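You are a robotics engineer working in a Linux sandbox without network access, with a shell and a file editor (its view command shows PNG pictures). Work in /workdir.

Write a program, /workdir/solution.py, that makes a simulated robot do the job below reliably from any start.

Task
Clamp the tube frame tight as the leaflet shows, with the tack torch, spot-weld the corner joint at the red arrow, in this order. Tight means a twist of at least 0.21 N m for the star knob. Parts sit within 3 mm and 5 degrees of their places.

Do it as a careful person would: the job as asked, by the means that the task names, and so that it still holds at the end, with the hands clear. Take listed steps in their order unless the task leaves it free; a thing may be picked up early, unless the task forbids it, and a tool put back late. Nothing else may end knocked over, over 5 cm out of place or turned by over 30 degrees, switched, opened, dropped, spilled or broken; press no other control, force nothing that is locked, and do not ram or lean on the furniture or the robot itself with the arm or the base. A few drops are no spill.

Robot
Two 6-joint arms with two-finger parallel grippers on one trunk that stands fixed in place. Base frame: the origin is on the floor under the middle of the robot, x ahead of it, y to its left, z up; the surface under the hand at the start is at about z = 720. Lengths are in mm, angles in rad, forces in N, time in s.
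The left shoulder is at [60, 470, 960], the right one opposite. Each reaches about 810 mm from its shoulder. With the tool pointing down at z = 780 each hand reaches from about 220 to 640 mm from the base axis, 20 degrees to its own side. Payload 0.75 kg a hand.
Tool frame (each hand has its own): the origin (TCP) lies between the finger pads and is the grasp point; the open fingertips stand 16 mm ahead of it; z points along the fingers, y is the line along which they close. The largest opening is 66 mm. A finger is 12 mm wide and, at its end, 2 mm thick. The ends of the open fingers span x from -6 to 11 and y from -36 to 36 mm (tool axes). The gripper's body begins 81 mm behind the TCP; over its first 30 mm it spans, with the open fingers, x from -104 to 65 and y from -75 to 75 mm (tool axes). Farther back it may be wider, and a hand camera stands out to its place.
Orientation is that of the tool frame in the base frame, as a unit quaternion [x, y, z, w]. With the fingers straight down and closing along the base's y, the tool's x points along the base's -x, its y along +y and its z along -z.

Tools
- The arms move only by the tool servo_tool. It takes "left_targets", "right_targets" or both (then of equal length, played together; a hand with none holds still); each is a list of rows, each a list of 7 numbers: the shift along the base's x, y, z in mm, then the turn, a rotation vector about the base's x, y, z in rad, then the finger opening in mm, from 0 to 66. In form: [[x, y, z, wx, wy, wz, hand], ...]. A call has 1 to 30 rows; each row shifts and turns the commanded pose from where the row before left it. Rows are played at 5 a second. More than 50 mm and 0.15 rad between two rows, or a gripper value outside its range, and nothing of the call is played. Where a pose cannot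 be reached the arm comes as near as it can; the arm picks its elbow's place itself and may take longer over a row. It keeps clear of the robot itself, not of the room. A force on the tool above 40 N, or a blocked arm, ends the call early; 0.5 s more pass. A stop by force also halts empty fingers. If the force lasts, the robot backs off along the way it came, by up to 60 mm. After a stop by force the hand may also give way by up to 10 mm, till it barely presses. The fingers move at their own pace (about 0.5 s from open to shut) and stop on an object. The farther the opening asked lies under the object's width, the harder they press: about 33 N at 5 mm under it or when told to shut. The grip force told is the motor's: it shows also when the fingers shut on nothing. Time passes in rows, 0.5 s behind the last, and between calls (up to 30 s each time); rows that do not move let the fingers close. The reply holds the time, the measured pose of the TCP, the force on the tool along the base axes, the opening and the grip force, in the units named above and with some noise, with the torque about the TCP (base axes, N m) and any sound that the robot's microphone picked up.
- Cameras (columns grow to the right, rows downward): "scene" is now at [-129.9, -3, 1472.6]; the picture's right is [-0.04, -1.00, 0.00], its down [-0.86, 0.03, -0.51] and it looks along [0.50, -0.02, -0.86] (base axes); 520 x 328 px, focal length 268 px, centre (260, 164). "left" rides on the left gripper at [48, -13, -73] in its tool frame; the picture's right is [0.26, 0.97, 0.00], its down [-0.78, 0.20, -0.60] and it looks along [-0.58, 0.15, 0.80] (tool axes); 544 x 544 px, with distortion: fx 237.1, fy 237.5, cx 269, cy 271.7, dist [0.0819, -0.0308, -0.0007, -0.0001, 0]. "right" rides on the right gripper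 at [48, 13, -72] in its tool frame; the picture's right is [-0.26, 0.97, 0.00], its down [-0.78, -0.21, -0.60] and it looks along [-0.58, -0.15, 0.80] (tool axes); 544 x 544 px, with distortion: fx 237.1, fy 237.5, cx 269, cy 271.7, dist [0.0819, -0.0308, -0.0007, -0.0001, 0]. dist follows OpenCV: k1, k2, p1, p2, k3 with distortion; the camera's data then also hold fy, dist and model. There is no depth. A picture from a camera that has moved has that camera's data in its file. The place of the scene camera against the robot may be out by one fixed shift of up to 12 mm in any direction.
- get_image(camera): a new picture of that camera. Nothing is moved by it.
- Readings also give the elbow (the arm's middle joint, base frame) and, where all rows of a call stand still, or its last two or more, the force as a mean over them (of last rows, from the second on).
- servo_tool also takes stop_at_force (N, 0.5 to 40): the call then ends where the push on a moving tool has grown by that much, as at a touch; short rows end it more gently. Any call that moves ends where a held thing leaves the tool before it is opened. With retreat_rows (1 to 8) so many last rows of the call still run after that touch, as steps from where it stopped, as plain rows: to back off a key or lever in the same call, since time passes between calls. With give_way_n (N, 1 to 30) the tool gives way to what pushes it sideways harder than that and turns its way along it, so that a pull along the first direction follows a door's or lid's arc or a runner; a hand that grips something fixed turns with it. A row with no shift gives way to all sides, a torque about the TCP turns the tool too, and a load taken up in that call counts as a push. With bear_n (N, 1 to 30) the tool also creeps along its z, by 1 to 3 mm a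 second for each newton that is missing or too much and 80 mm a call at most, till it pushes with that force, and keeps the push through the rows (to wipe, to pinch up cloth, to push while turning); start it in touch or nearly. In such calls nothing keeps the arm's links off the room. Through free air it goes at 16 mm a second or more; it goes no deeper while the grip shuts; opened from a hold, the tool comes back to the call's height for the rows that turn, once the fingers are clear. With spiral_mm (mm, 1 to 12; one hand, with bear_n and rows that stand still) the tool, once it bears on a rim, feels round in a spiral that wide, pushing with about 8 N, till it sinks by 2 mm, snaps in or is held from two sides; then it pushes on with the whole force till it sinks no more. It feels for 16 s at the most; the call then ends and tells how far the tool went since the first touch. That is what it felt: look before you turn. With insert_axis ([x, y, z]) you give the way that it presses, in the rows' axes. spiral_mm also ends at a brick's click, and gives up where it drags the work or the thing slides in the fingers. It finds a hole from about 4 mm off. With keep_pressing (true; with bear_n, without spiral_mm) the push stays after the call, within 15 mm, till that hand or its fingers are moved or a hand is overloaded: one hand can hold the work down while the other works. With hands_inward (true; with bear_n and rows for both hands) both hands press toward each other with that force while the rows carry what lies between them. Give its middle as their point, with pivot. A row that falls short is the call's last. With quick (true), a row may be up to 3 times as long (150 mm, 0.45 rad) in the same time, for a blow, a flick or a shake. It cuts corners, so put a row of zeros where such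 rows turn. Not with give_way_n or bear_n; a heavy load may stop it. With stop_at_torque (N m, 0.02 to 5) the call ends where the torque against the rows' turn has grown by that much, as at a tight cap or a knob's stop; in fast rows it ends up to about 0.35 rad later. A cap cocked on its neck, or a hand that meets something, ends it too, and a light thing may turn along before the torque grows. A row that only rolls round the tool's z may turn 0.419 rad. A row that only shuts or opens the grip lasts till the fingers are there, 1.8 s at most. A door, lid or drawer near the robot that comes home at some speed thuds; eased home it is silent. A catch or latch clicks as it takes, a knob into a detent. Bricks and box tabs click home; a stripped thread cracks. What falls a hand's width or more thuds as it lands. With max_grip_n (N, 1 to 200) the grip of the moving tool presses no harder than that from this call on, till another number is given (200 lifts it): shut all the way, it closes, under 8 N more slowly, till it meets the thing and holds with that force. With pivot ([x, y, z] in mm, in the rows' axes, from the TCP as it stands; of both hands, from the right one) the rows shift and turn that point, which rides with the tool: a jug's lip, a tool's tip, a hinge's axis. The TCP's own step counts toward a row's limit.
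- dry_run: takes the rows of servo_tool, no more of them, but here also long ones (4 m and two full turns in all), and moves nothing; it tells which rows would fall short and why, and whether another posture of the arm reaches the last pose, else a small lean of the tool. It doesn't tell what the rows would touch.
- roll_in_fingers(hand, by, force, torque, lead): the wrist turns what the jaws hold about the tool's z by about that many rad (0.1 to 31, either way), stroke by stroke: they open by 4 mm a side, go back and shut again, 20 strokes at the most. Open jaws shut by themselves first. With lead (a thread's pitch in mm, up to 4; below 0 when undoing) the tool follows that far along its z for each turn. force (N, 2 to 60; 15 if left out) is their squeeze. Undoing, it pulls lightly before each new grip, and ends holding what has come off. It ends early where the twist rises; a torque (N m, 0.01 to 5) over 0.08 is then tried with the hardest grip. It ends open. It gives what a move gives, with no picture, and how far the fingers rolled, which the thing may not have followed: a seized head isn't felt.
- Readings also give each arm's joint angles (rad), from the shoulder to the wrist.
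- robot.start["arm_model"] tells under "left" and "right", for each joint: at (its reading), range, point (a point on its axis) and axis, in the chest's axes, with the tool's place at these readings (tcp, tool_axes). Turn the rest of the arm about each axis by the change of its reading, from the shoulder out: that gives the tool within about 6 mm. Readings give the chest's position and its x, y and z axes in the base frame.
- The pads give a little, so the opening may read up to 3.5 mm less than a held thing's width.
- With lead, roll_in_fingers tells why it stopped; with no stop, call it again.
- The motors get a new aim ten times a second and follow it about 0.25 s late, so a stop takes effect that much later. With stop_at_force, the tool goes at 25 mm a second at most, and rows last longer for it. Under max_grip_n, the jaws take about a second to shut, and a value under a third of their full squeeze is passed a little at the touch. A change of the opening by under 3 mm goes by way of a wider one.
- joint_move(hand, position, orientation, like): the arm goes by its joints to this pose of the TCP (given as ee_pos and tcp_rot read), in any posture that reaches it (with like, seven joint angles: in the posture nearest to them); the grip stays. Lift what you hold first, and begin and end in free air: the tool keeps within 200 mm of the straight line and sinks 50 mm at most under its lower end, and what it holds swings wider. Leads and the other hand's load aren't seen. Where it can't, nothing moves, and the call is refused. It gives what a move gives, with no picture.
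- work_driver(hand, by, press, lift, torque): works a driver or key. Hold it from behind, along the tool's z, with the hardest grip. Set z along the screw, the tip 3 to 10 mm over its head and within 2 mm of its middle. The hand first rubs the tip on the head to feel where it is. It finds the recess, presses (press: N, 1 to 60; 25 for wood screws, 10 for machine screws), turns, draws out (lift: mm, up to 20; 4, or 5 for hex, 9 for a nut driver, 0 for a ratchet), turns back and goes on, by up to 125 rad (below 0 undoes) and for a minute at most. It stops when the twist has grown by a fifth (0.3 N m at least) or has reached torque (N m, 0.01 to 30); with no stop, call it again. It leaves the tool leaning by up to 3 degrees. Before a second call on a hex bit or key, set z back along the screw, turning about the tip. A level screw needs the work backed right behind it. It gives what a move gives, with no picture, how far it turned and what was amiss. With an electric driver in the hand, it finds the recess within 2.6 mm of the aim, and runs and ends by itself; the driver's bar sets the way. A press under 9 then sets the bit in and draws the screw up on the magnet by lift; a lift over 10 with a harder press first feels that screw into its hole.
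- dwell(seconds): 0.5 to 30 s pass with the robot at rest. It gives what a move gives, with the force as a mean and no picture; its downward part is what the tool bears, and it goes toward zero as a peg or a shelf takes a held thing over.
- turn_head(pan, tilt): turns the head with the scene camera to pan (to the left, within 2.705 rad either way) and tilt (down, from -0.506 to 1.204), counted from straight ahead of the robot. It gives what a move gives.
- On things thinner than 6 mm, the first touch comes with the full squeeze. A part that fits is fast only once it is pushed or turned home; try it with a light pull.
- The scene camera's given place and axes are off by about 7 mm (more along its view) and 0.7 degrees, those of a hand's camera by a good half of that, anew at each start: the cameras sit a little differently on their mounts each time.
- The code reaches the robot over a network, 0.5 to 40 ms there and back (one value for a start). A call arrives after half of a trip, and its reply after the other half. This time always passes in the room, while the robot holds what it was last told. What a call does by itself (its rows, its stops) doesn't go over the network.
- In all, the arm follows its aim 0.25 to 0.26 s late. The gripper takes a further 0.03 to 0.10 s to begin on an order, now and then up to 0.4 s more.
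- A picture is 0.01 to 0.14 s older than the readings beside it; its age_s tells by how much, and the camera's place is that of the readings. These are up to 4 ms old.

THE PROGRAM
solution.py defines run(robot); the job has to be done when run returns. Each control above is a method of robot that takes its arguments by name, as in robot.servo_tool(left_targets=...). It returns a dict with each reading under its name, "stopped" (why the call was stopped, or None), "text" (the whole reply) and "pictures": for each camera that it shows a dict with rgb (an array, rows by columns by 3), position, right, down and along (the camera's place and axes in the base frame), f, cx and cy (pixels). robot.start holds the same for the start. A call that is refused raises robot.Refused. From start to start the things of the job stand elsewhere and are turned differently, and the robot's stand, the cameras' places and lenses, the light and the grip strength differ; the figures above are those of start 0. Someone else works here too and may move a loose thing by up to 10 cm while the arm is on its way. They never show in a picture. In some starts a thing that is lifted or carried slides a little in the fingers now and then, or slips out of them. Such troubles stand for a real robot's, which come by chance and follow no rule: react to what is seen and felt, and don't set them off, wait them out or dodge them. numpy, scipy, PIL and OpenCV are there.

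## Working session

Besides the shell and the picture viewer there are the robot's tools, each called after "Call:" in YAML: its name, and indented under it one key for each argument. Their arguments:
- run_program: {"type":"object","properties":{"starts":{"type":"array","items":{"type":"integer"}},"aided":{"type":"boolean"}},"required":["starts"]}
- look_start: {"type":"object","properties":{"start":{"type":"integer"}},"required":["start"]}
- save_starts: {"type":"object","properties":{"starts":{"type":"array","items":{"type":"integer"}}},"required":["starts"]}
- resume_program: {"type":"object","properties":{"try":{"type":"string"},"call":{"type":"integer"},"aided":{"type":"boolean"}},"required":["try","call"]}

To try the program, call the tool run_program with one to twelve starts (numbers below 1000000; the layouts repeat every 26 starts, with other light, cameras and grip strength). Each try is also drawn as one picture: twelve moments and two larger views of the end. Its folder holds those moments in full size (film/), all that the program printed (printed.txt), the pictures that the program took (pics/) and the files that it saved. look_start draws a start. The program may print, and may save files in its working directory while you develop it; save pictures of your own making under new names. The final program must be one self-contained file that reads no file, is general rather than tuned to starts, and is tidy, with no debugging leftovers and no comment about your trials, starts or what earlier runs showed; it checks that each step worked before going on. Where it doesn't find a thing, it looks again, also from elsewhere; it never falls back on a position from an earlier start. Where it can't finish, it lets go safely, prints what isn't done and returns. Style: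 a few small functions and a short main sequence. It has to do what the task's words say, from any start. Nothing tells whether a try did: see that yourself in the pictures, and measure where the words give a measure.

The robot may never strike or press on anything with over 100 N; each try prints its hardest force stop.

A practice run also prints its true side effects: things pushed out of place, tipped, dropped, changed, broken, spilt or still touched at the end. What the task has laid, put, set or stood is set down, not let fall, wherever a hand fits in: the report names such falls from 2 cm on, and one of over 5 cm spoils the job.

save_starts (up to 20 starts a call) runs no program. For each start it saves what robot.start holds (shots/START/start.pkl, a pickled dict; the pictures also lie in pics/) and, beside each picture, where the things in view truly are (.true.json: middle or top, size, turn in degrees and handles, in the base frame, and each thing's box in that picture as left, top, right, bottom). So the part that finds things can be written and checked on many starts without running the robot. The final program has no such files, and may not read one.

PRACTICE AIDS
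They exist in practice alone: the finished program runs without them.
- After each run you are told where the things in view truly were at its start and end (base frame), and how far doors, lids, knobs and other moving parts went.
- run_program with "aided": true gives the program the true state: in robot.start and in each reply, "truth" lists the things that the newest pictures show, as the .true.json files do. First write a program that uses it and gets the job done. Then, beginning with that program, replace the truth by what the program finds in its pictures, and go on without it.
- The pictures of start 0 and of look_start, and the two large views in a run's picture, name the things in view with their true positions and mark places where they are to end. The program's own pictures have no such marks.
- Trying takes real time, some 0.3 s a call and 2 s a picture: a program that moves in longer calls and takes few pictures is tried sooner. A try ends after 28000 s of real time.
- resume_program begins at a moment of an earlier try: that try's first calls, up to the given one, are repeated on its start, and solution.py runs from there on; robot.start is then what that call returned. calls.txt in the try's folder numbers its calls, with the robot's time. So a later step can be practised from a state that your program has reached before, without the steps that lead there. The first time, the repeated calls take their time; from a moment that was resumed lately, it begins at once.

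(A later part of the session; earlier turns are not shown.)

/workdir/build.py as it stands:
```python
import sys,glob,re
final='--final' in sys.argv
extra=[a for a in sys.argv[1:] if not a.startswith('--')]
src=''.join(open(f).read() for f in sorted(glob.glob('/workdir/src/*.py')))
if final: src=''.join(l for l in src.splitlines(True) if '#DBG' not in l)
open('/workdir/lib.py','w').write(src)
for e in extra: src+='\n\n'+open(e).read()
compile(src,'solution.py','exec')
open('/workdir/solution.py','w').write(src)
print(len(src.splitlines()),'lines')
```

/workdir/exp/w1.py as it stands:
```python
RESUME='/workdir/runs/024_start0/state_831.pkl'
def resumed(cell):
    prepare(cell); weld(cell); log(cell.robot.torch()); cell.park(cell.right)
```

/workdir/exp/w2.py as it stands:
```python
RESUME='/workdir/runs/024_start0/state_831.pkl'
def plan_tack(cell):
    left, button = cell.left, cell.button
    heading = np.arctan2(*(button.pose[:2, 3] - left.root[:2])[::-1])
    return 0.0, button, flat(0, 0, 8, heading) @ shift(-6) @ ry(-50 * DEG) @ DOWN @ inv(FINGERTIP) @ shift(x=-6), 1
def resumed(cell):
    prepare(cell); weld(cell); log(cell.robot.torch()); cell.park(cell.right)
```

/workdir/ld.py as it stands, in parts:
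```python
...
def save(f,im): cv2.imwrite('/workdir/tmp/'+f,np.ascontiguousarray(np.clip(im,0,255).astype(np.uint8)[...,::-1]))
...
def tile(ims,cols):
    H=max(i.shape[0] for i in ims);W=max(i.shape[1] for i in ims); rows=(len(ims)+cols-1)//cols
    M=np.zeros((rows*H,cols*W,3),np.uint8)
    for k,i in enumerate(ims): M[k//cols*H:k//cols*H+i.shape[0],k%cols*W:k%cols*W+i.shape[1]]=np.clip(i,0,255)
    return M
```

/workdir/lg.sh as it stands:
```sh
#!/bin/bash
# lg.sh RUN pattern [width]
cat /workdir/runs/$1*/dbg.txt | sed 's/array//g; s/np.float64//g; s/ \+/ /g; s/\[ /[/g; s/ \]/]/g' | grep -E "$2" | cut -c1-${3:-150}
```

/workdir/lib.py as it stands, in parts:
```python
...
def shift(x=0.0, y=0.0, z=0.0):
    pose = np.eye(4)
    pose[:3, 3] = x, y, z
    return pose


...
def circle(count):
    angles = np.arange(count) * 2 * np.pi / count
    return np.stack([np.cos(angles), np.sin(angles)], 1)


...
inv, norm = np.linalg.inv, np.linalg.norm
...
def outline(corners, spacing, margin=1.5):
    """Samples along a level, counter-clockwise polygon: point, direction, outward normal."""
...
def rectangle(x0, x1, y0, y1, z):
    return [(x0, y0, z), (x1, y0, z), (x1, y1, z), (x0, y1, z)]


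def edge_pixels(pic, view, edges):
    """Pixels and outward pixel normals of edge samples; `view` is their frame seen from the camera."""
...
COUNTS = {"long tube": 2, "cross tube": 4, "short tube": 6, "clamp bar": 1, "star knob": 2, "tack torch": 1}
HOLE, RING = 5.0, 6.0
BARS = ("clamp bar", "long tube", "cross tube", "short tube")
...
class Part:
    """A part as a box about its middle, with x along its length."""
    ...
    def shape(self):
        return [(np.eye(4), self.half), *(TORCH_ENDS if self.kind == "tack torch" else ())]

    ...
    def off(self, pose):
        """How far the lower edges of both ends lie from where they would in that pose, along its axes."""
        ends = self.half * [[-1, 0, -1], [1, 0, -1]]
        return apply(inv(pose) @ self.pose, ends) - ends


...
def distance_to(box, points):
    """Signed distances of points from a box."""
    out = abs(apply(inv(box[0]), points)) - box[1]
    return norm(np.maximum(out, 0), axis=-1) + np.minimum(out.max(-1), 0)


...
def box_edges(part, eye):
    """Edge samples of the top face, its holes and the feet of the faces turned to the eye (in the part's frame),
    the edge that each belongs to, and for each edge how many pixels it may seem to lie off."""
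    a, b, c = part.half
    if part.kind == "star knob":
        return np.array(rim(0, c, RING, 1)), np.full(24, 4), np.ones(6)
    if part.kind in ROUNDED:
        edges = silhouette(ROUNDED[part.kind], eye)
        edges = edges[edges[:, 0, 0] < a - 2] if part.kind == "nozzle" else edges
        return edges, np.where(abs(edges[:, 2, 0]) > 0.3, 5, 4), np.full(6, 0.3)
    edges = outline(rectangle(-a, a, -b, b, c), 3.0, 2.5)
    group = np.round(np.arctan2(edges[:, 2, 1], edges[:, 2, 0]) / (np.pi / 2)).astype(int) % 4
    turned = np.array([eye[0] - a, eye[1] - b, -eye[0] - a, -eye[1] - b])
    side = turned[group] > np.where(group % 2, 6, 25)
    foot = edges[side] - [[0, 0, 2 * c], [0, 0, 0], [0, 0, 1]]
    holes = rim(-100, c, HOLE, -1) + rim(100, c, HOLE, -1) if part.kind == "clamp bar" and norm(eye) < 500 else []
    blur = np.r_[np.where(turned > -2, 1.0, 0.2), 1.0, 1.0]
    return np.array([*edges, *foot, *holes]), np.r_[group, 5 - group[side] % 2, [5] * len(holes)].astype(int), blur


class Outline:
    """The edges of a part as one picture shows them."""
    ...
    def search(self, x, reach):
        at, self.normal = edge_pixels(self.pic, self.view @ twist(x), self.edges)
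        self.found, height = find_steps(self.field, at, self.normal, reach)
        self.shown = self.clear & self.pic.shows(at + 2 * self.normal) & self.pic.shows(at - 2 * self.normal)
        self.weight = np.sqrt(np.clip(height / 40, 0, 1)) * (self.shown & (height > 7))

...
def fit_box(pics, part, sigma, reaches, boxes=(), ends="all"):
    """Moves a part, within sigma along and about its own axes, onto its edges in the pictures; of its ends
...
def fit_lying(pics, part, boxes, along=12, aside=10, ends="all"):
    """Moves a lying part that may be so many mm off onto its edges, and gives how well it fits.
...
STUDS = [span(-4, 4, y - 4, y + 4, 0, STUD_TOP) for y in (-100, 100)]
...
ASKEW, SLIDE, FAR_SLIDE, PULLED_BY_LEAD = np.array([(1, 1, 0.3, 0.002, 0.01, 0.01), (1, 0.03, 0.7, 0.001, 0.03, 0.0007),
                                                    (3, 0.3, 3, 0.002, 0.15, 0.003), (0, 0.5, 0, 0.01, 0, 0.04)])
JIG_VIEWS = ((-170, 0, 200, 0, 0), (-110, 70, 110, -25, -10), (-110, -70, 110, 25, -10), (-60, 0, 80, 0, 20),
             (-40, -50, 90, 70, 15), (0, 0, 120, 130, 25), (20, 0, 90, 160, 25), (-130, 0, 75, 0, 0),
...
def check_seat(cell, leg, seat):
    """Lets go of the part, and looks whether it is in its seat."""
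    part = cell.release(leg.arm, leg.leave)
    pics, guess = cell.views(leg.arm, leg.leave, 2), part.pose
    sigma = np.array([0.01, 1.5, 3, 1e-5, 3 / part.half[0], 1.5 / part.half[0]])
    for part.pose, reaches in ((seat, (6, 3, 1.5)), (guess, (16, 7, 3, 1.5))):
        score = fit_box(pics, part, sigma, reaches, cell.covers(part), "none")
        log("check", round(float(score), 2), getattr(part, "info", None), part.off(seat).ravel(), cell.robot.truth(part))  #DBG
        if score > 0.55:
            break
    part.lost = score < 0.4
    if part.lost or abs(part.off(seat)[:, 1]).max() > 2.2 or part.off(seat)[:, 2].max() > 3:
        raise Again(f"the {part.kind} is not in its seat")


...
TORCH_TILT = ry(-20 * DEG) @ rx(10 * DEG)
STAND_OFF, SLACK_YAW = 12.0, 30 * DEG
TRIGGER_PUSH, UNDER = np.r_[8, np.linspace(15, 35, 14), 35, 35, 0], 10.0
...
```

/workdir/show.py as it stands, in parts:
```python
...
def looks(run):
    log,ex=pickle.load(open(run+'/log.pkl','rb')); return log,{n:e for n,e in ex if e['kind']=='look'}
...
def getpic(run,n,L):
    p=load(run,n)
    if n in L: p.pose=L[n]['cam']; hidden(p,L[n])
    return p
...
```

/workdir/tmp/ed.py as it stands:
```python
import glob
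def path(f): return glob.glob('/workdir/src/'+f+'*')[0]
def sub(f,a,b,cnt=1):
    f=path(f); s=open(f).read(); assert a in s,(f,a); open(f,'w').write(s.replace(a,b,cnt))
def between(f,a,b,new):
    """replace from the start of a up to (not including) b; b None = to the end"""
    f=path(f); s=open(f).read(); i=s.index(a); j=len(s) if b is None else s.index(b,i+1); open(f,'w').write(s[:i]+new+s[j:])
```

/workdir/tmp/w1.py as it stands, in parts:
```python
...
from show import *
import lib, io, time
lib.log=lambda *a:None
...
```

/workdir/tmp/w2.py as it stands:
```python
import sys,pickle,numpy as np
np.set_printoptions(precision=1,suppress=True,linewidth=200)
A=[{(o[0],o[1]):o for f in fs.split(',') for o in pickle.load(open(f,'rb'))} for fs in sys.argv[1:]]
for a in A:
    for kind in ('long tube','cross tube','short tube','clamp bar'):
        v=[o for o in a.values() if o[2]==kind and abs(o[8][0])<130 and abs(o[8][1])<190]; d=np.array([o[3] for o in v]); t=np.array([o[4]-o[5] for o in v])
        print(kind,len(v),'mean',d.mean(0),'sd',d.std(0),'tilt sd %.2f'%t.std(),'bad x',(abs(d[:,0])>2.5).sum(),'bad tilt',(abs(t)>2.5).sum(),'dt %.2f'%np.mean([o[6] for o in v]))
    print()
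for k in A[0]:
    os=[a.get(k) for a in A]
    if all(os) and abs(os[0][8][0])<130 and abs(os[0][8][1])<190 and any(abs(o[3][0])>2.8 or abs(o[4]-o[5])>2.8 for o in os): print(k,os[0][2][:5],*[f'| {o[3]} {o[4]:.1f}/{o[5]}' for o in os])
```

```bash
cd /workdir/tmp && python3 - <<'E'
from ed import *
sub('c_parts','''    edges = outline(rectangle(-a, a, -b, b, c), 3.0, 2.5)
    group = np.round(np.arctan2(edges[:, 2, 1], edges[:, 2, 0]) / (np.pi / 2)).astype(int) % 4
''','''    edges = outline(rectangle(-a, a, -b, b, c), 3.0, 2.5)
    group = np.round(np.arctan2(edges[:, 2, 1], edges[:, 2, 0]) / (np.pi / 2)).astype(int) % 4
    edges[group % 2 == 1, 0] *= FILLETED if "tube" in part.kind else 1
''')
sub('c_parts','''    foot = edges[side] - [[0, 0, 2 * c], [0, 0, 0], [0, 0, 1]]
''','''    foot = edges[side] * [1, 1, -1] - [[0, 0, 0], [0, 0, 0], [0, 0, 1]]
''')
sub('c_parts','HOLE, RING = 5.0, 6.0','HOLE, RING, FILLETED = 5.0, 6.0, (1, 0.985, 0.91)')
E
cd .. && python3 build.py && (python3 tmp/w1.py tmp/wc1.pkl 052 & python3 tmp/w1.py tmp/wc2.pkl 051 049 048; wait) && python3 tmp/w2.py tmp/wa1.pkl,tmp/wa2.pkl tmp/wc1.pkl,tmp/wc2.pkl | grep -v '/90\|/89'
```

```text
1794 lines
long tube 179 mean [-0.2 -0.1 -0.2] sd [1.5 0.5 1.2] tilt sd 0.69 bad x 20 bad tilt 1 dt 0.04
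cross tube 285 mean [-0.5 -0.1 -0.8] sd [1.3 0.4 0.8] tilt sd 1.07 bad x 28 bad tilt 6 dt 0.04
short tube 301 mean [-0.1  0.3 -0.7] sd [2.  0.5 1.8] tilt sd 18.95 bad x 12 bad tilt 37 dt 0.04
clamp bar 40 mean [-1.1 -0.  -0.1] sd [0.8 0.3 2. ] tilt sd 1.14 bad x 1 bad tilt 2 dt 0.04

long tube 179 mean [-0.2  0.1 -0.2] sd [1.9 0.4 1.1] tilt sd 0.77 bad x 40 bad tilt 4 dt 0.06
cross tube 285 mean [-0.3  0.  -0.8] sd [1.1 0.5 1. ] tilt sd 1.13 bad x 12 bad tilt 4 dt 0.04
short tube 301 mean [-0.4 -0.1 -1.8] sd [2.7 0.6 1.5] tilt sd 18.98 bad x 12 bad tilt 41 dt 0.05
clamp bar 40 mean [-1.  -0.1 -0.7] sd [0.8 0.3 0.7] tilt sd 0.48 bad x 1 bad tilt 0 dt 0.04

('052_start53', 223) cross | [-3.3  1.  -3.2] 3.7/11 | [-3.2  1.5 -3.4] 3.9/11
('052_start53', 225) cross | [-2.9  0.2 -3.5] 3.7/11 | [-2.8  0.8 -3.7] 3.8/11
('052_start53', 236) cross | [-5.9 -0.2 -0.7] 5.8/7 | [-0.2 -0.2  1.2] 6.5/7
('052_start53', 239) cross | [-3.6 -0.3  1.6] 1.6/2 | [-0.6  0.1  1.4] 0.9/2
('052_start53', 241) cross | [-3.4 -0.7  1. ] 3.3/4 | [-0.4 -0.3  0.8] 2.6/4
('052_start53', 252) cross | [-4.3 -0.8 -0.3] 6.3/7 | [-0.5 -0.3 -1.1] 4.9/7
('052_start53', 269) cross | [-3.5 -0.3 -0.2] 1.5/2 | [-0.5  0.3  0.8] 1.6/2
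('052_start53', 325) cross | [-2.8 -0.3 -1.2] 9.1/7 | [-3.3 -0.4 -0.4] 8.7/7
('052_start53', 329) cross | [-2.7  0.2 -1.7] 3.4/2 | [-3.2  0.  -0.9] 3.0/2
('052_start54', 98) long  | [-1.5 -0.7  1.1] 0.2/1 | [-4.1 -0.2 -0.2] 1.4/1
('052_start54', 100) long  | [-1.3  0.2  0.2] 1.5/1 | [-4.2  0.7 -1.1] 0.5/1
('052_start54', 111) long  | [-0.8 -0.3  0.5] 0.4/1 | [-3.6  0.2 -0.8] 1.5/1
('052_start55', 99) long  | [-1.1 -0.3 -0.3] 0.9/1 | [-3.1  0.2 -1.1] 2.0/1
('052_start55', 101) long  | [-0.9 -0.2  0. ] 1.4/1 | [-3.1  0.4 -0.9] 0.2/1
('052_start60', 210) cross | [-2.8 -0.4 -0.9] 0.9/1 | [-2.9 -0.4 -0.2] 1.0/1
('052_start60', 212) cross | [-3.  -0.5 -1. ] 3.9/3 | [-3.3 -0.5 -0.3] 3.5/3
('052_start60', 378) short | [-1.4  0.1 -1.5] 5.4/1 | [-1.6 -0.2 -1. ] 5.5/1
('052_start60', 380) short | [-0.   0.5 -2. ] 7.3/11 | [-0.2  0.3 -1.5] 7.2/11
('052_start60', 384) short | [-0.8  0.6 -1.7] 0.5/4 | [-1.   0.4 -1.1] 0.5/4
('052_start63', 135) long  | [-1.  -0.4  1.2] 0.7/0 | [-3.3  0.4  0. ] 0.1/0
('052_start64', 107) long  | [ 2.6  0.  -1.6] 0.7/2 | [ 2.8  0.3 -1.3] 0.8/2
('052_start64', 117) long  | [ 3.3 -0.5 -0.3] 1.0/0 | [ 3.5 -0.2 -0.1] 1.1/0
('052_start64', 120) long  | [ 3.1 -0.6 -1. ] 0.3/1 | [ 3.2 -0.3 -0.8] 0.4/1
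('052_start64', 122) long  | [ 3.  -0.4 -0.8] 1.4/1 | [ 3.1 -0.2 -0.6] 1.5/1
('052_start64', 128) long  | [ 3.3 -0.6 -0.7] 1.7/1 | [ 3.2  0.3 -3. ] 0.8/1
('052_start64', 131) long  | [ 1.5 -0.2 -2.2] 0.9/1 | [ 3.   0.3 -3. ] 0.9/1
('052_start64', 133) long  | [ 1.3  0.5 -2.6] 1.0/2 | [ 2.9  1.  -3.4] 1.0/2
('052_start64', 141) long  | [ 1.3 -0.2 -2.4] 0.5/0 | [ 2.9  0.3 -3.2] 0.6/0
('052_start64', 144) long  | [ 1.6  0.3 -2.1] 0.4/0 | [ 3.2  0.8 -2.9] 0.5/0
('052_start64', 157) long  | [ 1.7  0.1 -1.9] 0.4/0 | [ 3.3  0.6 -2.7] 0.6/0
('052_start66', 313) short | [-0.6  1.5  0.6] 0.6/4 | [ 0.1  0.6 -1.8] 1.1/4
('052_start66', 321) short | [1.2 0.5 0.3] 0.1/4 | [ 1.6 -0.4 -2.1] 1.4/4
('048_start9', 73) long  | [-1.4 -0.8  5. ] 2.4/0 | [-2.8 -0.3  0.4] 0.4/0
('048_start9', 75) long  | [-1.9 -0.6  5.9] 2.5/1 | [-3.4 -0.2  0.4] 1.2/1
('048_start9', 82) long  | [-1.1 -0.2  2.5] 0.4/0 | [-2.8  0.2 -0.3] 0.7/0
('049_start46', 76) long  | [ 1.1  0.  -0.2] 18.1/15 | [2.5 0.3 0.7] 15.7/15
('049_start46', 78) long  | [ 2.6 -0.   0.4] 7.3/8 | [3.9 0.3 1.1] 5.3/8
('049_start46', 90) long  | [ 2.7 -0.4  0. ] 0.7/1 | [ 4.  -0.1  0.7] 2.3/1
('049_start46', 92) long  | [ 2.5 -0.5  0.8] 1.2/0 | [ 3.9 -0.2  1.5] 3.1/0
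('049_start46', 94) long  | [ 2.9 -0.3  0.4] 1.9/3 | [4.2 0.  1.1] 0.1/3
('049_start46', 106) long  | [ 3.2  0.  -0.4] 1.0/2 | [4.5 0.3 0.2] 1.9/2
('049_start46', 108) long  | [ 2.8 -0.7 -0.5] 0.2/1 | [ 4.1 -0.4  0.2] 2.0/1
('049_start46', 110) long  | [ 3.2 -0.6  0.5] 2.2/3 | [ 4.5 -0.3  1.1] 0.2/3
('049_start46', 122) long  | [ 2.7  0.2 -0.1] 0.7/1 | [4.  0.4 0.5] 2.1/1
('049_start46', 196) long  | [-3.   0.7  0.6] 1.3/1 | [-3.2  0.5  0.9] 1.2/1
('049_start46', 198) long  | [-2.9  0.7  0.6] 1.8/2 | [-2.9  0.5  1. ] 1.9/2
('051_start27', 253) cross | [-2.7 -0.  -1.9] 9.1/12 | [-5.8  0.4 -5.3] 1.1/12
('051_start27', 255) cross | [-2.7  0.7 -1.9] 3.4/6 | [-0.5  1.4 -2.5] 3.0/6
('051_start28', 466) short | [0.1 0.2 0.7] 7.2/10 | [-0.6 -0.4 -0.8] 7.3/10
('051_start28', 550) short | [ 2.3  1.1 -4.4] 1.0/6 | [ 2.3  1.3 -4.4] 1.0/6
('051_start28', 552) short | [ 1.2  2.1 -5.9] 2.3/6 | [ 1.2  2.4 -5.7] 2.4/6
('051_start28', 554) short | [ 1.3  1.7 -5.5] 5.4/11 | [ 1.4  1.9 -5.3] 5.7/11
('051_start29', 74) long  | [-2.9 -0.  -1.7] 0.5/0 | [-2.8  0.2 -1.3] 0.3/0
('051_start29', 95) long  | [-1.5  0.2  0.7] 0.3/0 | [-3.9  0.7 -0.1] 1.4/0
('051_start29', 97) long  | [-1.1 -0.   0. ] 1.6/1 | [-3.7  0.5 -0.8] 0.5/1
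('051_start29', 101) long  | [-1.   0.   0.8] 0.3/0 | [-3.8  0.6 -0.1] 0.9/0
('051_start29', 244) cross | [-4.6 -0.4 -0.6] 2.2/4 | [-5.  -0.2  0.3] 2.7/4
('051_start29', 246) cross | [-4.5 -0.4  0.9] 3.0/1 | [-4.8 -0.2  1.7] 2.5/1
('051_start29', 253) cross | [-5.9 -0.7 -1.8] 7.4/8 | [-6.1 -0.5 -1. ] 6.8/8
('051_start29', 418) short | [-1.2  0.2  2. ] 1.1/5 | [-0.4 -0.9 -1.8] 2.9/5
('051_start29', 420) short | [1.5 0.4 2.1] 6.8/11 | [-0.  -0.7 -1.9] 9.0/11
('051_start32', 218) cross | [-3.3 -0.7 -0.3] 0.3/1 | [-0.5  0.1 -1.3] 0.6/1
('051_start32', 228) cross | [-3.1 -0.7 -0.3] 0.7/2 | [ 0.2  0.1 -1.5] 1.2/2
('051_start32', 230) cross | [-3.  -0.1 -0.7] 3.5/2 | [ 0.2  0.6 -1.9] 3.1/2
('051_start32', 238) cross | [-2.9 -0.7 -0.7] 0.7/2 | [ 0.3  0.1 -1.9] 1.1/2
('051_start32', 240) cross | [-3.6 -0.3 -0.8] 3.3/2 | [-0.4  0.5 -2. ] 2.8/2
('051_start33', 163) cross | [-2.9  0.3 -1.3] 0.5/0 | [-2.8  0.  -0.8] 0.2/0
('051_start33', 454) short | [ 0.2  0.1 -0.3] 6.6/9 | [-0.2 -0.4 -1.4] 5.6/9
('051_start33', 547) clamp | [-0.8 -0.1  8.9] 1.6/7 | [ 0.1 -0.2 -1.1] 7.4/7
('051_start33', 549) clamp | [-1.  -0.1  6.8] 3.7/0 | [ 0.5 -0.2 -1.4] 0.5/0
('051_start42', 104) long  | [-3.1  0.4 -0.3] 0.4/1 | [-2.7  0.6 -0.1] 0.6/1
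('051_start42', 441) short | [ 1.   0.4 -1.7] 5.1/1 | [0.9 0.7 0.8] 4.4/1
('051_start42', 461) short | [ 0.6  0.4 -2. ] 5.9/1 | [0.5 0.6 2.2] 1.7/1
('051_start42', 500) short | [10.7  1.5 17.2] 7.0/0 | [10.7  1.8 17.3] 7.0/0
('051_start42', 509) short | [-3.8 -0.2  0.4] 1.6/0 | [-1.9  0.  -4.2] 4.2/0
('051_start42', 512) short | [-9.7 -0.3 -3.2] 2.1/1 | [-9.2  0.  -3.7] 2.7/1
('051_start42', 514) short | [-9.4  0.3 -2.9] 7.5/10 | [-15.7   0.7  -3.5] 4.7/10
('051_start42', 520) short | [-9.3  0.1 -3.8] 1.8/0 | [-15.6   0.4  -4.4] 3.2/0
('051_start42', 523) short | [-9.7  0.6 -3.5] 0.4/1 | [-16.    0.9  -4.1] 1.9/1
('051_start42', 525) short | [-9.1 -0.  -4. ] 7.7/9 | [-15.4   0.3  -4.2] 6.0/9
('051_start42', 531) short | [-9.5 -0.1 -3.8] 2.1/1 | [-15.8   0.2  -4.3] 3.3/1
('051_start42', 534) short | [-9.7  0.3 -3.5] 0.3/1 | [-16.1   0.6  -4.1] 1.5/1
('051_start42', 536) short | [-9.4  0.2 -3.8] 7.4/9 | [-15.7   0.6  -4.2] 5.8/9
('051_start42', 542) short | [-9.5  0.1 -3.9] 1.8/1 | [-14.7   0.6  -3.7] 1.6/1
('051_start43', 382) short | [-1.5  0.7  1.7] 1.8/8 | [-0.5  0.  -1.5] 5.2/8
('051_start43', 407) short | [-1.   0.2  0.4] 0.7/4 | [-0.6 -0.6 -0.7] 1.0/4
('051_start43', 409) short | [-1.1  0.3  0.6] 7.1/10 | [-0.8 -0.5 -0.5] 7.4/10
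('051_start43', 418) short | [-0.1  0.6  0.4] 0.2/3 | [-0.8 -0.1 -0.8] 0.2/3
('051_start43', 490) short | [-2.5  0.9  1.2] 0.3/6 | [ 0.  -0.4 -1.9] 0.5/6
('051_start43', 498) short | [-1.4  0.4  0.7] 0.2/5 | [ 0.5 -0.9 -2.4] 0.7/5
```

```bash
cd /workdir && sed -n '/def watch/,/def take/p' src/f_cell.py && grep -n "FILLETED" src/*.py
```

```text
    def watch(self, arm):
        """Measures how the held part sits in the fingers. At first it may sit askew, later it may slide or swing."""
        pic, part, fresh = self.look(arm), arm.load, arm.first_hold is None
        before, best = arm.hold if fresh else arm.first_hold, 0.45
        usual = np.maximum(ASKEW if fresh else SLIDE, (part.kind == "tack torch") * PULLED_BY_LEAD)
        far = [(np.maximum(usual, FAR_SLIDE), (16, 7, 3, 1.5), pitch) for pitch in (0, -7, 7, -14, 14)]
        for sigma, reaches, pitch in [(usual, (7, 3, 1.5), 0), *far]:
            part.pose = arm.pose @ shift(z=10) @ ry(pitch * DEG) @ shift(z=-10) @ before
            score = fit_box([pic], part, sigma, reaches, self.covers(part), "clear") - 0.12 * (sigma is not usual)
            log("watch", pitch, round(float(score), 2), getattr(part, "info", None), untwist(inv(arm.pose @ before) @ part.pose) * [1, 1, 1, 57, 57, 57], self.robot.truth(part)) if score > best else 0  #DBG
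            if score > best:
                best, arm.hold = score, inv(arm.pose) @ part.pose
                arm.first_hold = arm.hold if fresh or sigma is not usual else arm.first_hold
            if best > 0.8:
                break
        arm.place_load()

    def take(self, leg, part):
src/c_parts.py:9:HOLE, RING, FILLETED = 5.0, 6.0, (1, 0.985, 0.91)
src/c_parts.py:103:    edges[group % 2 == 1, 0] *= FILLETED if "tube" in part.kind else 1
```

```bash
cd /workdir && cat > tmp/w4.py <<'E'
import sys; sys.path.insert(0,'/workdir')
from show import *
import lib
ims=[]
for a in sys.argv[1:]:
    r,s,n=a.split(':'); n=int(n); run=glob.glob(f'/workdir/runs/0{r}_start{s}')[0]; log,L=looks(run); e=L[n]; pic=getpic(run,n,L)
    parts=[Part(k,p) for k,p in e['parts']]; p=parts[e['load']]; boxes=STUDS+[b for q in parts if q is not p for b in q.boxes]
    sc=fit_box([pic],p,ASKEW,(7,3,1.5),boxes,'clear')
    o=Outline(pic,p,boxes,'clear'); o.search(np.zeros(6),2.5); at,_=edge_pixels(pic,o.view,o.edges); res=((o.found-at)*o.normal).sum(1)
    print(a,p.kind,round(sc,2),p.info,{int(g):(int(m.sum()),round(float(np.median(res[m])),2)) for g in range(6) for m in [(o.group==g)&(o.weight>0)] if m.any()})
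    k=2.5; im=cv2.resize(pic.rgb,None,fx=k,fy=k,interpolation=cv2.INTER_CUBIC).clip(0,255).astype(np.uint8)
    for (u,v),f,sh,w in zip((at+.5)*k-.5,(o.found+.5)*k-.5,o.shown,o.weight):
        if sh: cv2.circle(im,(int(round(u)),int(round(v))),1,(255,0,0),-1)
        if w>0: cv2.circle(im,tuple(int(round(x)) for x in f),1,(0,200,0),-1)
    c=np.median(at[o.shown],0)*k; x0=int(np.clip(c[0]-250,0,im.shape[1]-500)); y0=int(np.clip(c[1]-400,0,im.shape[0]-800))
    im=im[y0:y0+800,x0:x0+500][::-1,::-1].copy(); cv2.putText(im,a,(4,16),0,.6,(255,255,0),2); ims.append(im)
save('a.png',tile(ims,4))
E
python3 tmp/w4.py 52:66:313 51:43:490 51:29:418 52:54:98 52:64:117 52:55:99 51:42:512 52:60:210
```

```text
52:66:313 short tube 1.0 (35, 35, 8, 8) {0: (8, -0.25), 1: (16, -0.27), 3: (19, 0.0)}
51:43:490 short tube 0.84 (34, 29, 1, 1) {0: (2, -0.05), 1: (14, -2.63), 3: (18, -0.12)}
51:29:418 short tube 0.74 (34, 25, 8, 8) {0: (8, -0.45), 1: (14, -2.35), 3: (16, -0.14)}
52:54:98 long tube 0.99 (120, 119, 4, 4) {0: (4, -0.2), 1: (62, -0.03), 3: (56, -0.66)}
52:64:117 long tube 0.9 (118, 106, 8, 8) {0: (8, -0.13), 1: (60, 0.03), 3: (57, 0.42)}
52:55:99 long tube 0.88 (89, 78, 8, 8) {0: (8, -0.12), 1: (47, -0.12), 3: (41, -0.82)}
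51:42:512 short tube 0.0 (30, 26, 9, 0) {1: (13, -0.12), 3: (13, -1.93)}
52:60:210 cross tube 0.7 (84, 78, 12, 6) {0: (8, 0.06), 1: (43, 0.05), 3: (41, 0.07)}
```

View /workdir/tmp/a.png

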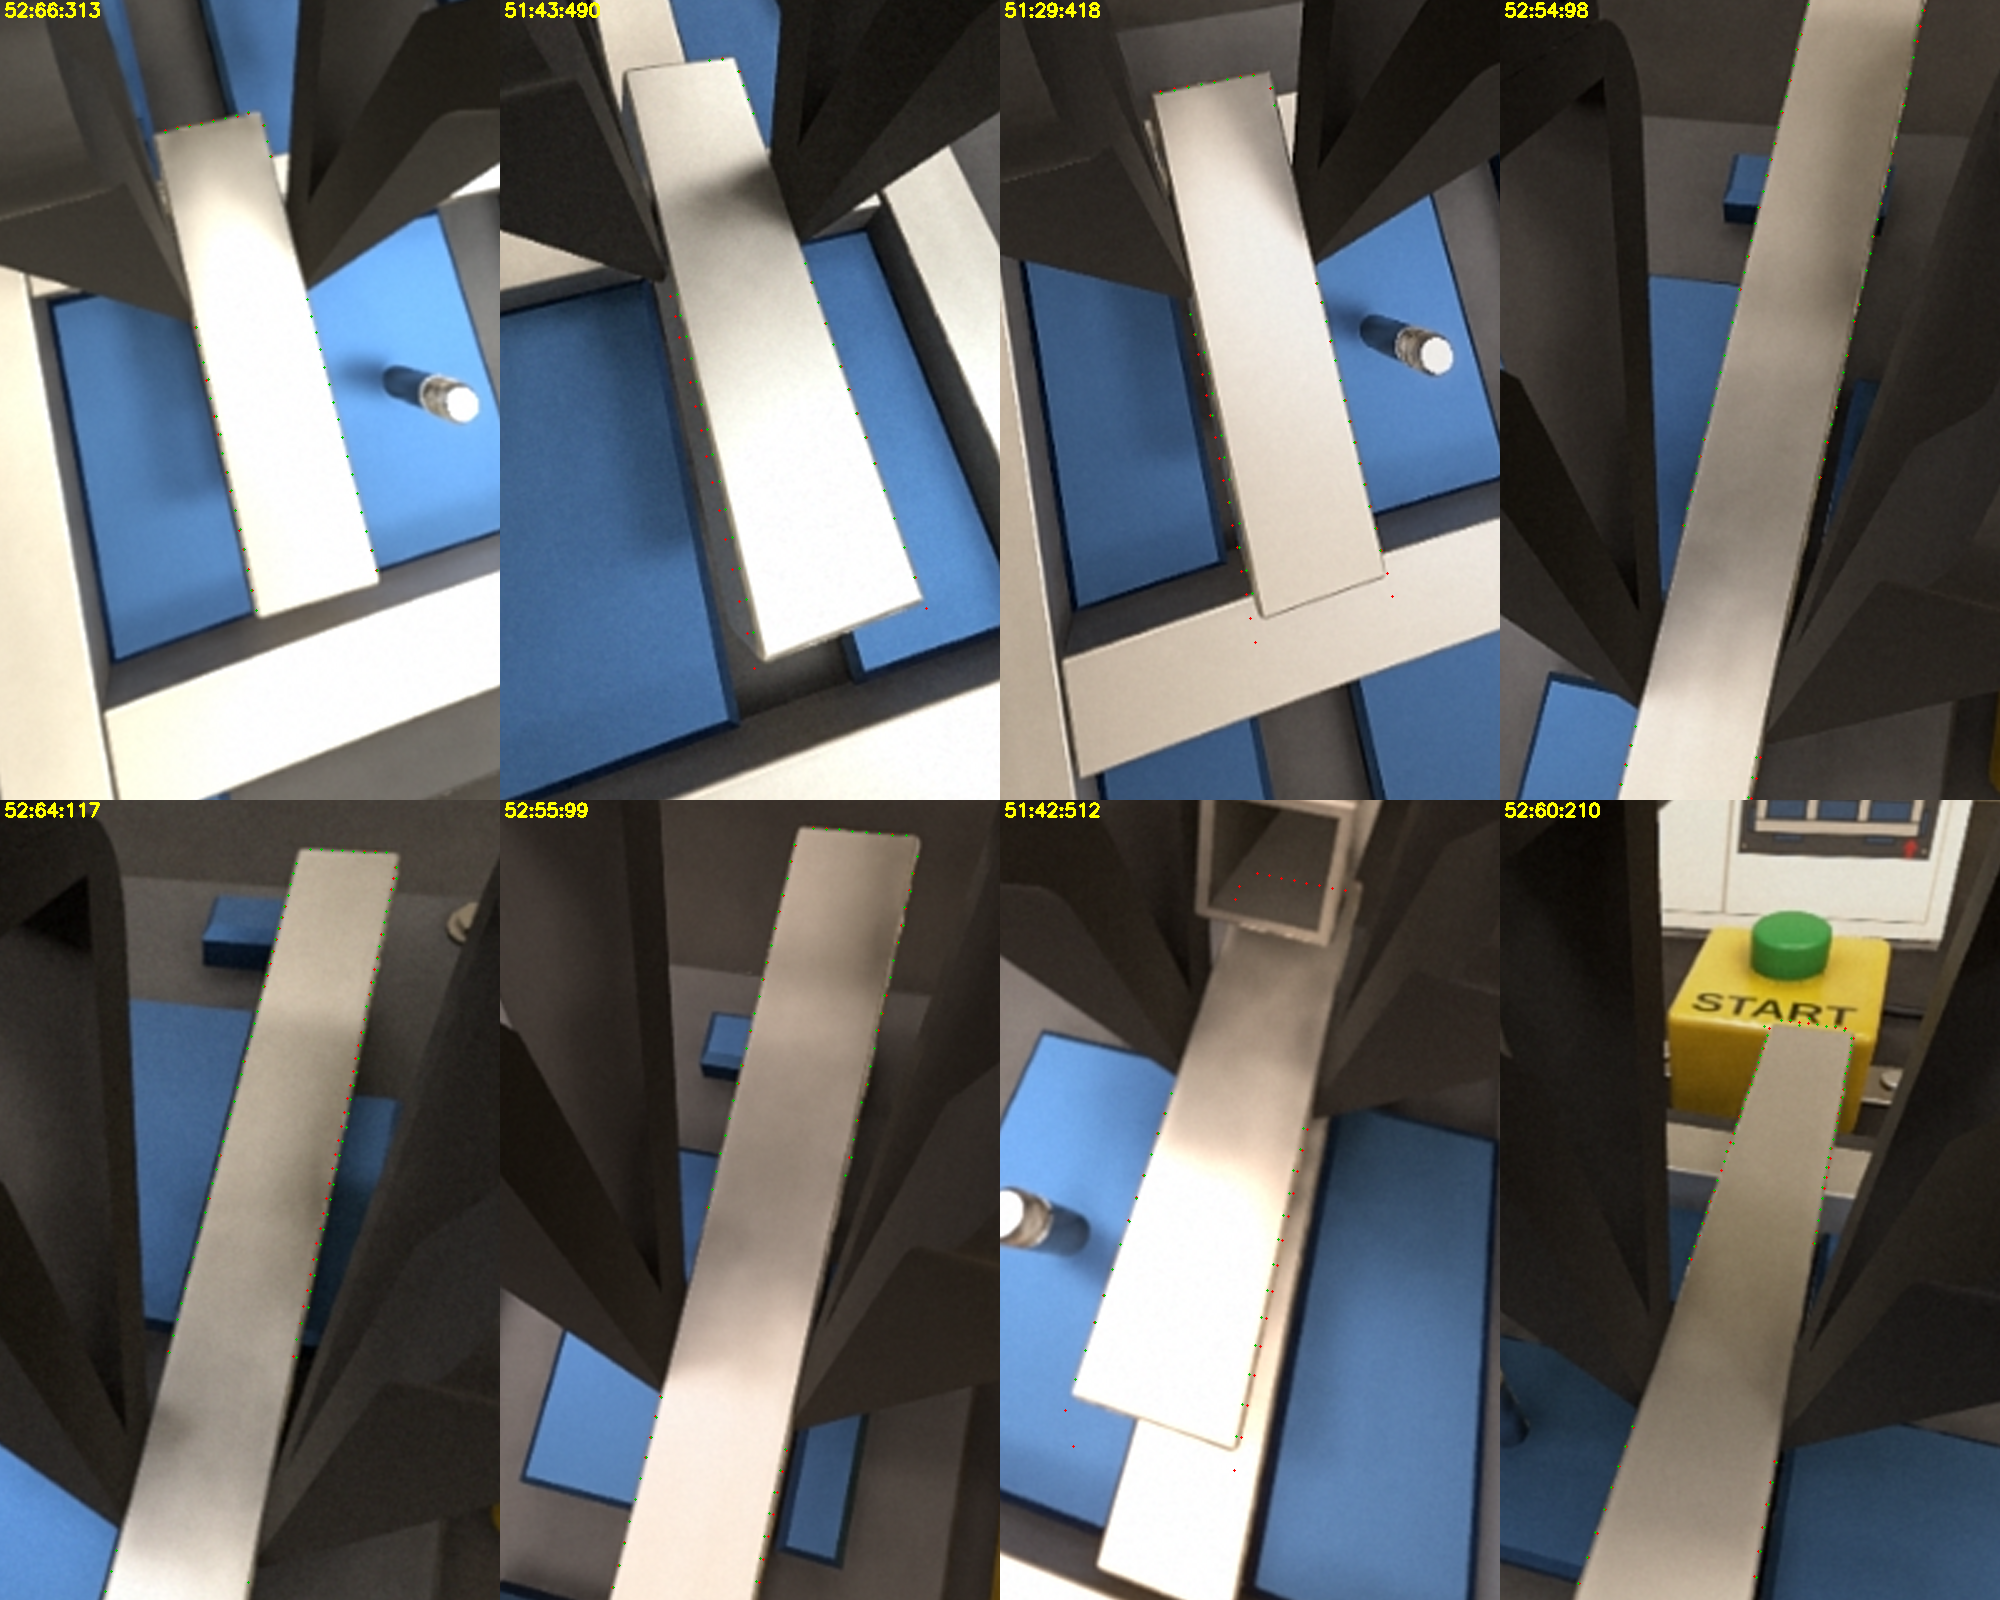

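```bash
cd /workdir && sed -i 's/^import lib, io, time/import lib, io, time, os\nexec(os.environ.get("PATCH",""),vars(lib))/' tmp/w1.py && cd tmp && python3 - <<'E'
from ed import *
sub('f_cell','if best > 0.8:','if best > WELL_SEEN:')
sub('f_cell','JIG_VIEWS =','WELL_SEEN = 0.6\nJIG_VIEWS =')
E
cd .. && python3 build.py && cat > tmp/w5.sh <<'E'
#!/bin/bash
cd /workdir; export PATCH="$2"
(python3 tmp/w1.py tmp/w$1_1.pkl 052 & python3 tmp/w1.py tmp/w$1_2.pkl 051_start2 051_start3 051_start43 049 048; wait); echo "== $1 $2"; python3 tmp/w2.py tmp/w$1_1.pkl,tmp/w$1_2.pkl | head -4
E
chmod +x tmp/w5.sh; sed -i 's/t=np.array(\[o\[4\]-o\[5\] for o in v\])/t=np.array([o[4]-o[5] for o in v if o[5]<60])/' tmp/w2.py
tmp/w5.sh d ""; tmp/w5.sh e "FILLETED=(1,1,1)"; tmp/w5.sh f "FAR_SLIDE=np.array((3,.3,1.5,.002,.08,.003))"; tmp/w5.sh g "WELL_SEEN=.7;FAR_SLIDE=np.array((3,.3,1.5,.002,.08,.003))"
```

```text
1795 lines
== d 
long tube 173 mean [-0.1  0.1 -0. ] sd [1.5 0.4 1.2] tilt sd 0.73 bad x 21 bad tilt 2 dt 0.05
cross tube 268 mean [-0.4 -0.  -0.5] sd [1.3 0.4 0.9] tilt sd 1.21 bad x 21 bad tilt 5 dt 0.04
short tube 258 mean [ 0.1 -0.  -0.4] sd [0.9 0.5 1.2] tilt sd 1.23 bad x 1 bad tilt 17 dt 0.04
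clamp bar 40 mean [-1.1 -0.  -0.1] sd [0.8 0.3 2. ] tilt sd 1.14 bad x 1 bad tilt 2 dt 0.05
== e FILLETED=(1,1,1)
long tube 173 mean [-0.2 -0.1 -0.2] sd [1.5 0.5 1.2] tilt sd 0.70 bad x 19 bad tilt 1 dt 0.04
cross tube 268 mean [-0.5 -0.1 -0.8] sd [1.3 0.4 0.9] tilt sd 1.09 bad x 27 bad tilt 4 dt 0.04
short tube 258 mean [ 0.1  0.2 -0.6] sd [0.8 0.5 1.2] tilt sd 1.19 bad x 1 bad tilt 18 dt 0.03
clamp bar 40 mean [-1.1 -0.  -0.1] sd [0.8 0.3 2. ] tilt sd 1.14 bad x 1 bad tilt 2 dt 0.04
== f FAR_SLIDE=np.array((3,.3,1.5,.002,.08,.003))
long tube 173 mean [-0.2  0.1 -0. ] sd [1.5 0.4 1.2] tilt sd 0.74 bad x 15 bad tilt 1 dt 0.04
cross tube 268 mean [-0.4 -0.  -0.5] sd [1.3 0.4 0.8] tilt sd 0.99 bad x 20 bad tilt 3 dt 0.03
short tube 258 mean [ 0.1 -0.  -0.4] sd [0.9 0.5 1.2] tilt sd 1.24 bad x 1 bad tilt 19 dt 0.03
clamp bar 40 mean [-1.3 -0.   0. ] sd [0.9 0.3 2. ] tilt sd 1.14 bad x 3 bad tilt 2 dt 0.04
== g WELL_SEEN=.7;FAR_SLIDE=np.array((3,.3,1.5,.002,.08,.003))
long tube 173 mean [-0.1  0.1 -0. ] sd [1.6 0.4 1.1] tilt sd 0.80 bad x 21 bad tilt 5 dt 0.05
cross tube 268 mean [-0.6 -0.  -0.7] sd [1.2 0.4 0.9] tilt sd 0.97 bad x 24 bad tilt 4 dt 0.04
short tube 258 mean [-0.1 -0.2 -1.5] sd [0.6 0.5 0.9] tilt sd 1.23 bad x 1 bad tilt 21 dt 0.04
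clamp bar 40 mean [-1.2 -0.  -0.5] sd [0.9 0.3 0.7] tilt sd 0.47 bad x 3 bad tilt 0 dt 0.05
```

```bash
cd /workdir && for r in 049_start39 049_start46 051_start32 051_start33 051_start43 052_start53 052_start60 052_start66; do echo $r; ./lg.sh $r 'seen|off |bead' 230; done; cat bead.py | head -30
```

```text
049_start39
[844 1461s] seen cross tube 0.71 (145, 103, 0, 0) [-0. 0.01 -0.86]
[844 1461s] seen nozzle 0.95 (87, 83, 20, 20) [-0.61 -0.51 -1.89]
[848 1467s] seen tack torch 0.73 (82, 60, 18, 13) [-1.55 -2.51 -0.16]
[854 1477s] off 22 [1.25 1.28 -10.62] [([-74.8 , -148.79, 36.73]), -4.1, (-154.0, 23, ([41., -105., 144.]))]
[867 1502s] bead 0.1889312
049_start46
[996 1715s] seen cross tube 0.75 (140, 105, 0, 0) [-0. -0.04 -1.18]
[996 1715s] seen nozzle 0.97 (87, 84, 20, 20) [0.22 1.16 -0.55]
[1000 1722s] seen tack torch 0.71 (85, 60, 31, 31) [0.6 -1.6 0.78]
[1012 1737s] off 22 [0.15 0.63 -10.93] [([-73.51, -149.83, 32.44]), -6.2, (-136.0, 23, ([23., -70., 141.]))]
[1024 1761s] bead 0.15746655
051_start32
[865 1459s] seen cross tube 0.83 (112, 93, 0, 0) [-0. -0.12 -1.3]
[865 1459s] seen nozzle 0.96 (89, 87, 19, 13) [0.64 0.78 -0.79]
[869 1466s] seen tack torch 0.92 (51, 47, 32, 32) [-0.63 -1.87 -1.07]
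[874 1475s] off 22 [-1.79 -0.65 -9.83] [([-77.66, -150.98, 31.31]), -4.2, (-154.0, 23, ([40., -105., 139.]))]
[886 1498s] bead 0.18108086
051_start33
[872 1609s] seen cross tube 0.74 (104, 77, 0, 0) [-0. -0.13 -0.76]
[872 1609s] seen nozzle 0.99 (88, 87, 20, 20) [0.48 -0.15 -1.16]
[876 1616s] seen tack torch 0.87 (52, 45, 32, 31) [0.01 -2.18 -0.97]
[904 1644s] off 22 [-2.77 1.59 -8.5] [([-75.19, -151.47, 33.32]), -4.3, (-154.0, 22, ([42., -107., 141.]))]
[917 1670s] bead 0.14824957
051_start43
[899 1574s] seen cross tube 0.83 (136, 113, 0, 0) [-0. -0.07 -1.02]
[899 1574s] seen nozzle 0.96 (90, 86, 19, 18) [0.03 0.78 -1.22]
[904 1586s] seen tack torch 0.83 (65, 54, 30, 27) [1.49 -2.92 1.32]
[918 1602s] off 22 [1.09 1.18 -9.51] [([-75.49, -146.95, 33.47]), -8.1, (-124.0, 23, ([3., -51., 142.]))]
[932 1634s] bead 0.1981078
052_start53
[863 1464s] seen cross tube 0.75 (155, 116, 0, 0) [-0. 0.01 -0.83]
[863 1464s] seen nozzle 0.98 (89, 87, 19, 19) [-0.25 0.28 -0.9]
[867 1471s] seen tack torch 0.62 (74, 46, 31, 31) [-0.71 -1.83 0.46]
[872 1480s] off 22 [1.04 -0.45 -8.35] [([-72.56, -149.2 , 34.06]), -4.5, (-154.0, 23, ([43., -105., 143.]))]
[884 1504s] bead 0.18849549
052_start60
[698 1262s] seen cross tube 0.72 (145, 104, 0, 0) [-0. 0.01 -1.51]
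[698 1262s] seen nozzle 0.98 (88, 86, 19, 18) [0.65 -3.42 -3.06]
[702 1269s] seen tack torch 0.78 (63, 49, 31, 30) [-0.42 -2.08 -0.74]
[719 1287s] off 22 [-1.1 -0.29 -10.16] [([-77.18, -146.49, 36.47]), -3.6, (-154.0, 23, ([39., -101., 145.]))]
[732 1312s] bead 0.182436
052_start66
[804 1420s] seen cross tube 0.79 (112, 88, 0, 0) [-0. -0.06 -0.71]
[804 1420s] seen nozzle 0.92 (88, 81, 19, 18) [-0.27 0.34 -0.97]
[808 1426s] seen tack torch 0.7 (64, 45, 32, 32) [-1.02 -2.58 0.3]
[813 1435s] off 22 [0.22 -0.95 -9.45] [([-75.62, -149.42, 33.96]), -3.3, (-154.0, 23, ([42., -106., 142.]))]
[825 1458s] bead 0.11531996
"""bead.py RUN... : ortho view of the joint in the last hand picture(s)"""
import sys; sys.path.insert(0,'/workdir')
from show import *
ims=[]
for a in sys.argv[1:]:
  for run in sorted(glob.glob(f'/workdir/runs/{a}*')):
    log,L=looks(run); n=max(L); p=getpic(run,n,L); im=ortho(p,shift(z=21),-110,-50,-180,-120,0.2); cv2.putText(im,os.path.basename(run),(4,290),0,.5,(255,255,0),1); ims.append(im)
save('a.png',tile(ims,min(len(ims),5)))
```

```bash
cd /workdir/tmp && python3 - <<'E'
from ed import *
sub('f_cell','(3, 0.3, 3, 0.002, 0.15, 0.003)','(3, 0.3, 1.5, 0.002, 0.08, 0.003)')
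sub('i_torch','STAND_OFF, SLACK_YAW = 12.0','STAND_OFF, SLACK_YAW = 11.3')
sub('g_fit','part.off(seat)[:, 2].max() > 3:','part.off(seat)[:, 2].max() > 3.6:')
E
cd .. && python3 build.py && cat > tmp/w6.py <<'E'
import sys,re; sys.path.insert(0,'/workdir')
from show import *
import lib
out=[]
for run in sorted(r for pat in sys.argv[1:] for r in glob.glob('/workdir/runs/'+pat+'*')):
    log,L=looks(run); lines=open(run+'/dbg.txt').read().split('\n'); prev=None
    for l in lines:
        m=re.match(r'\[(\d+) \d+s\] refind (\w+ \w+)',l)
        if not m: continue
        n,kind=int(m[1]),m[2]; second=prev is not None and n-prev<=4; prev=n
        if not second or n not in L: continue
        e=L[n]; parts=[Part(k,p) for k,p in e['parts']]
        p=min((q for q in parts if q.kind==kind),key=lambda q:distance_to(q.box,e['tool'][None,:3,3])[0]); pic=getpic(run,n,L)
        boxes=STUDS+[b for q in parts if q is not p for b in q.boxes]; before=p.pose; fits=[]
        for along in (0,-12,12):
            p.pose=before@shift(x=along); fits.append((fit_lying([pic],p,boxes,8,10,'all' if p.on_table else 'clear')-abs(along)/200,p.pose,getattr(p,'info',0)))
        s,pose,info=max(fits,key=lambda f:f[0]); p.pose=before; s2=fit_lying([pic],p,boxes,1.2,4,'none')
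        d=(inv(before)@pose)[:2,3]; out.append(s)
        if s<.62 or abs(d[0])>4.5: print(run[-11:],n,kind,'rough %.2f'%s,info,d,'near %.2f'%s2,l[l.find('T-err'):][:40])
print(len(out))
E
(python3 tmp/w6.py 052 > tmp/o1.txt & python3 tmp/w6.py 051 049 > tmp/o2.txt; wait); cat tmp/o1.txt tmp/o2.txt
```

```text
1795 lines
052_start54 190 cross tube rough 0.00 0 [0. 0.] near 0.00 T-err [24.54 84.33 -0.  ] yaw 4.4 tilt 0
052_start56 65 long tube rough 0.63 (119, 75, 8, 4) [-13.93   8.78] near 0.00 T-err [65.54  4.59 -0.  ] yaw -0.6 tilt 
052_start57 148 cross tube rough 0.00 (108, 45, 16, 0) [0.02 6.89] near 0.00 T-err [-7.28 93.35 -0.  ] yaw 0.3 tilt 0
052_start61 90 long tube rough 0.00 0 [0. 0.] near 0.00 T-err [-54.81  52.04  -0.  ] yaw -0.5 ti
052_start62 256 short tube rough 0.00 (81, 50, 16, 0) [0.04 0.66] near 0.63 T-err [-29.72   4.82  -0.  ] yaw 0.4 til
052_start63 322 short tube rough 0.00 0 [0. 0.] near 0.00 T-err [-1.61 61.44 -0.  ] yaw 12.6 tilt 
052_start64 88 long tube rough 0.00 (162, 99, 8, 0) [ 0.01 10.87] near 0.00 T-err [94.83 -9.15 -0.  ] yaw 0.1 tilt 0
052_start67 79 long tube rough 0.00 (150, 150, 8, 0) [ 0.02 -5.63] near 0.84 T-err [47.37 -3.33 -0.8 ] yaw -0.3 tilt 
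108
049_start46 179 long tube rough 0.00 (170, 170, 8, 0) [ 0.   -3.53] near 0.84 T-err [ 0.97 61.57 -0.  ] yaw 0.0 tilt 0
051_start27 206 cross tube rough 0.87 (108, 107, 24, 16) [-10.24  -0.38] near 0.84 T-err [-9.14  1.18 -0.  ] yaw -0.0 tilt 
051_start27 210 cross tube rough 0.73 (162, 128, 24, 14) [-17.83  -0.24] near 0.75 T-err [-8.84  1.12 -0.  ] yaw 0.1 tilt 0
051_start27 212 cross tube rough 0.85 (162, 148, 24, 16) [-9.76 -0.46] near 0.84 T-err [-8.83  1.2  -0.  ] yaw -0.0 tilt 
051_start27 216 cross tube rough 0.72 (162, 127, 24, 15) [-17.82  -0.43] near 0.77 T-err [-8.76  1.28 -0.  ] yaw 0.1 tilt 0
051_start27 218 cross tube rough 0.87 (162, 152, 24, 16) [-9.89 -0.01] near 0.84 T-err [-8.81  0.88 -0.  ] yaw 0.0 tilt 0
051_start27 222 cross tube rough 0.72 (162, 127, 24, 15) [-17.77  -0.31] near 0.76 T-err [-3.82  0.54 -0.  ] yaw 0.1 tilt 0
051_start27 226 cross tube rough 0.69 (162, 121, 24, 15) [-17.87  -0.32] near 0.78 T-err [-8.89  1.17 -0.  ] yaw 0.1 tilt 0
051_start27 228 cross tube rough 0.87 (108, 107, 24, 16) [-9.79 -0.3 ] near 0.84 T-err [-8.9   1.06 -0.  ] yaw 0.0 tilt 0
051_start27 232 cross tube rough 0.72 (162, 127, 24, 15) [-17.75  -0.14] near 0.79 T-err [-9.06  1.03 -0.  ] yaw 0.1 tilt 0
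051_start27 234 cross tube rough 0.87 (162, 150, 24, 16) [-10.    -0.57] near 0.84 T-err [-9.04  1.2  -0.  ] yaw 0.0 tilt 0
051_start27 238 cross tube rough 0.41 (162, 125, 24, 8) [-7.6  -0.16] near 0.84 T-err [-9.03  1.11 -0.  ] yaw 0.1 tilt 0
051_start27 240 cross tube rough 0.87 (162, 152, 24, 16) [-9.98 -0.46] near 0.84 T-err [-9.02  1.16 -0.  ] yaw 0.0 tilt 0
051_start27 244 cross tube rough 0.80 (162, 129, 24, 16) [-6.45 -0.14] near 0.84 T-err [ 0.08 -0.05 -0.  ] yaw 0.1 tilt 0
051_start27 324 short tube rough 0.00 0 [-0.  0.] near 0.00 T-err [-3.02 76.68 -0.  ] yaw -2.9 tilt 
051_start28 135 cross tube rough 0.00 (108, 65, 16, 0) [0.01 6.55] near 0.42 T-err [ -0.36 -64.22  -0.  ] yaw -0.4 ti
051_start28 526 short tube rough 0.50 (54, 27, 0, 0) [ 0.   -1.89] near 0.50 T-err [-3.88 -1.99 -9.51] yaw 0.2 tilt 3
051_start42 323 short tube rough 0.46 (54, 25, 0, 0) [-0.    1.98] near 0.46 T-err [1.33 1.09 6.45] yaw -0.2 tilt 60/
051_start42 477 short tube rough 0.47 (53, 25, 0, 0) [ 0.01 -0.81] near 0.47 T-err [ 0.47 -0.32  5.52] yaw 0.1 tilt 9
051_start42 558 short tube rough 0.48 (54, 26, 0, 0) [-0.01  0.87] near 0.48 T-err [ 0.31 -0.32  5.02] yaw 0.0 tilt 9
051_start43 144 cross tube rough 0.00 0 [0. 0.] near 0.00 T-err [-15.85 -49.25   0.  ] yaw -0.2 ti
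203
```

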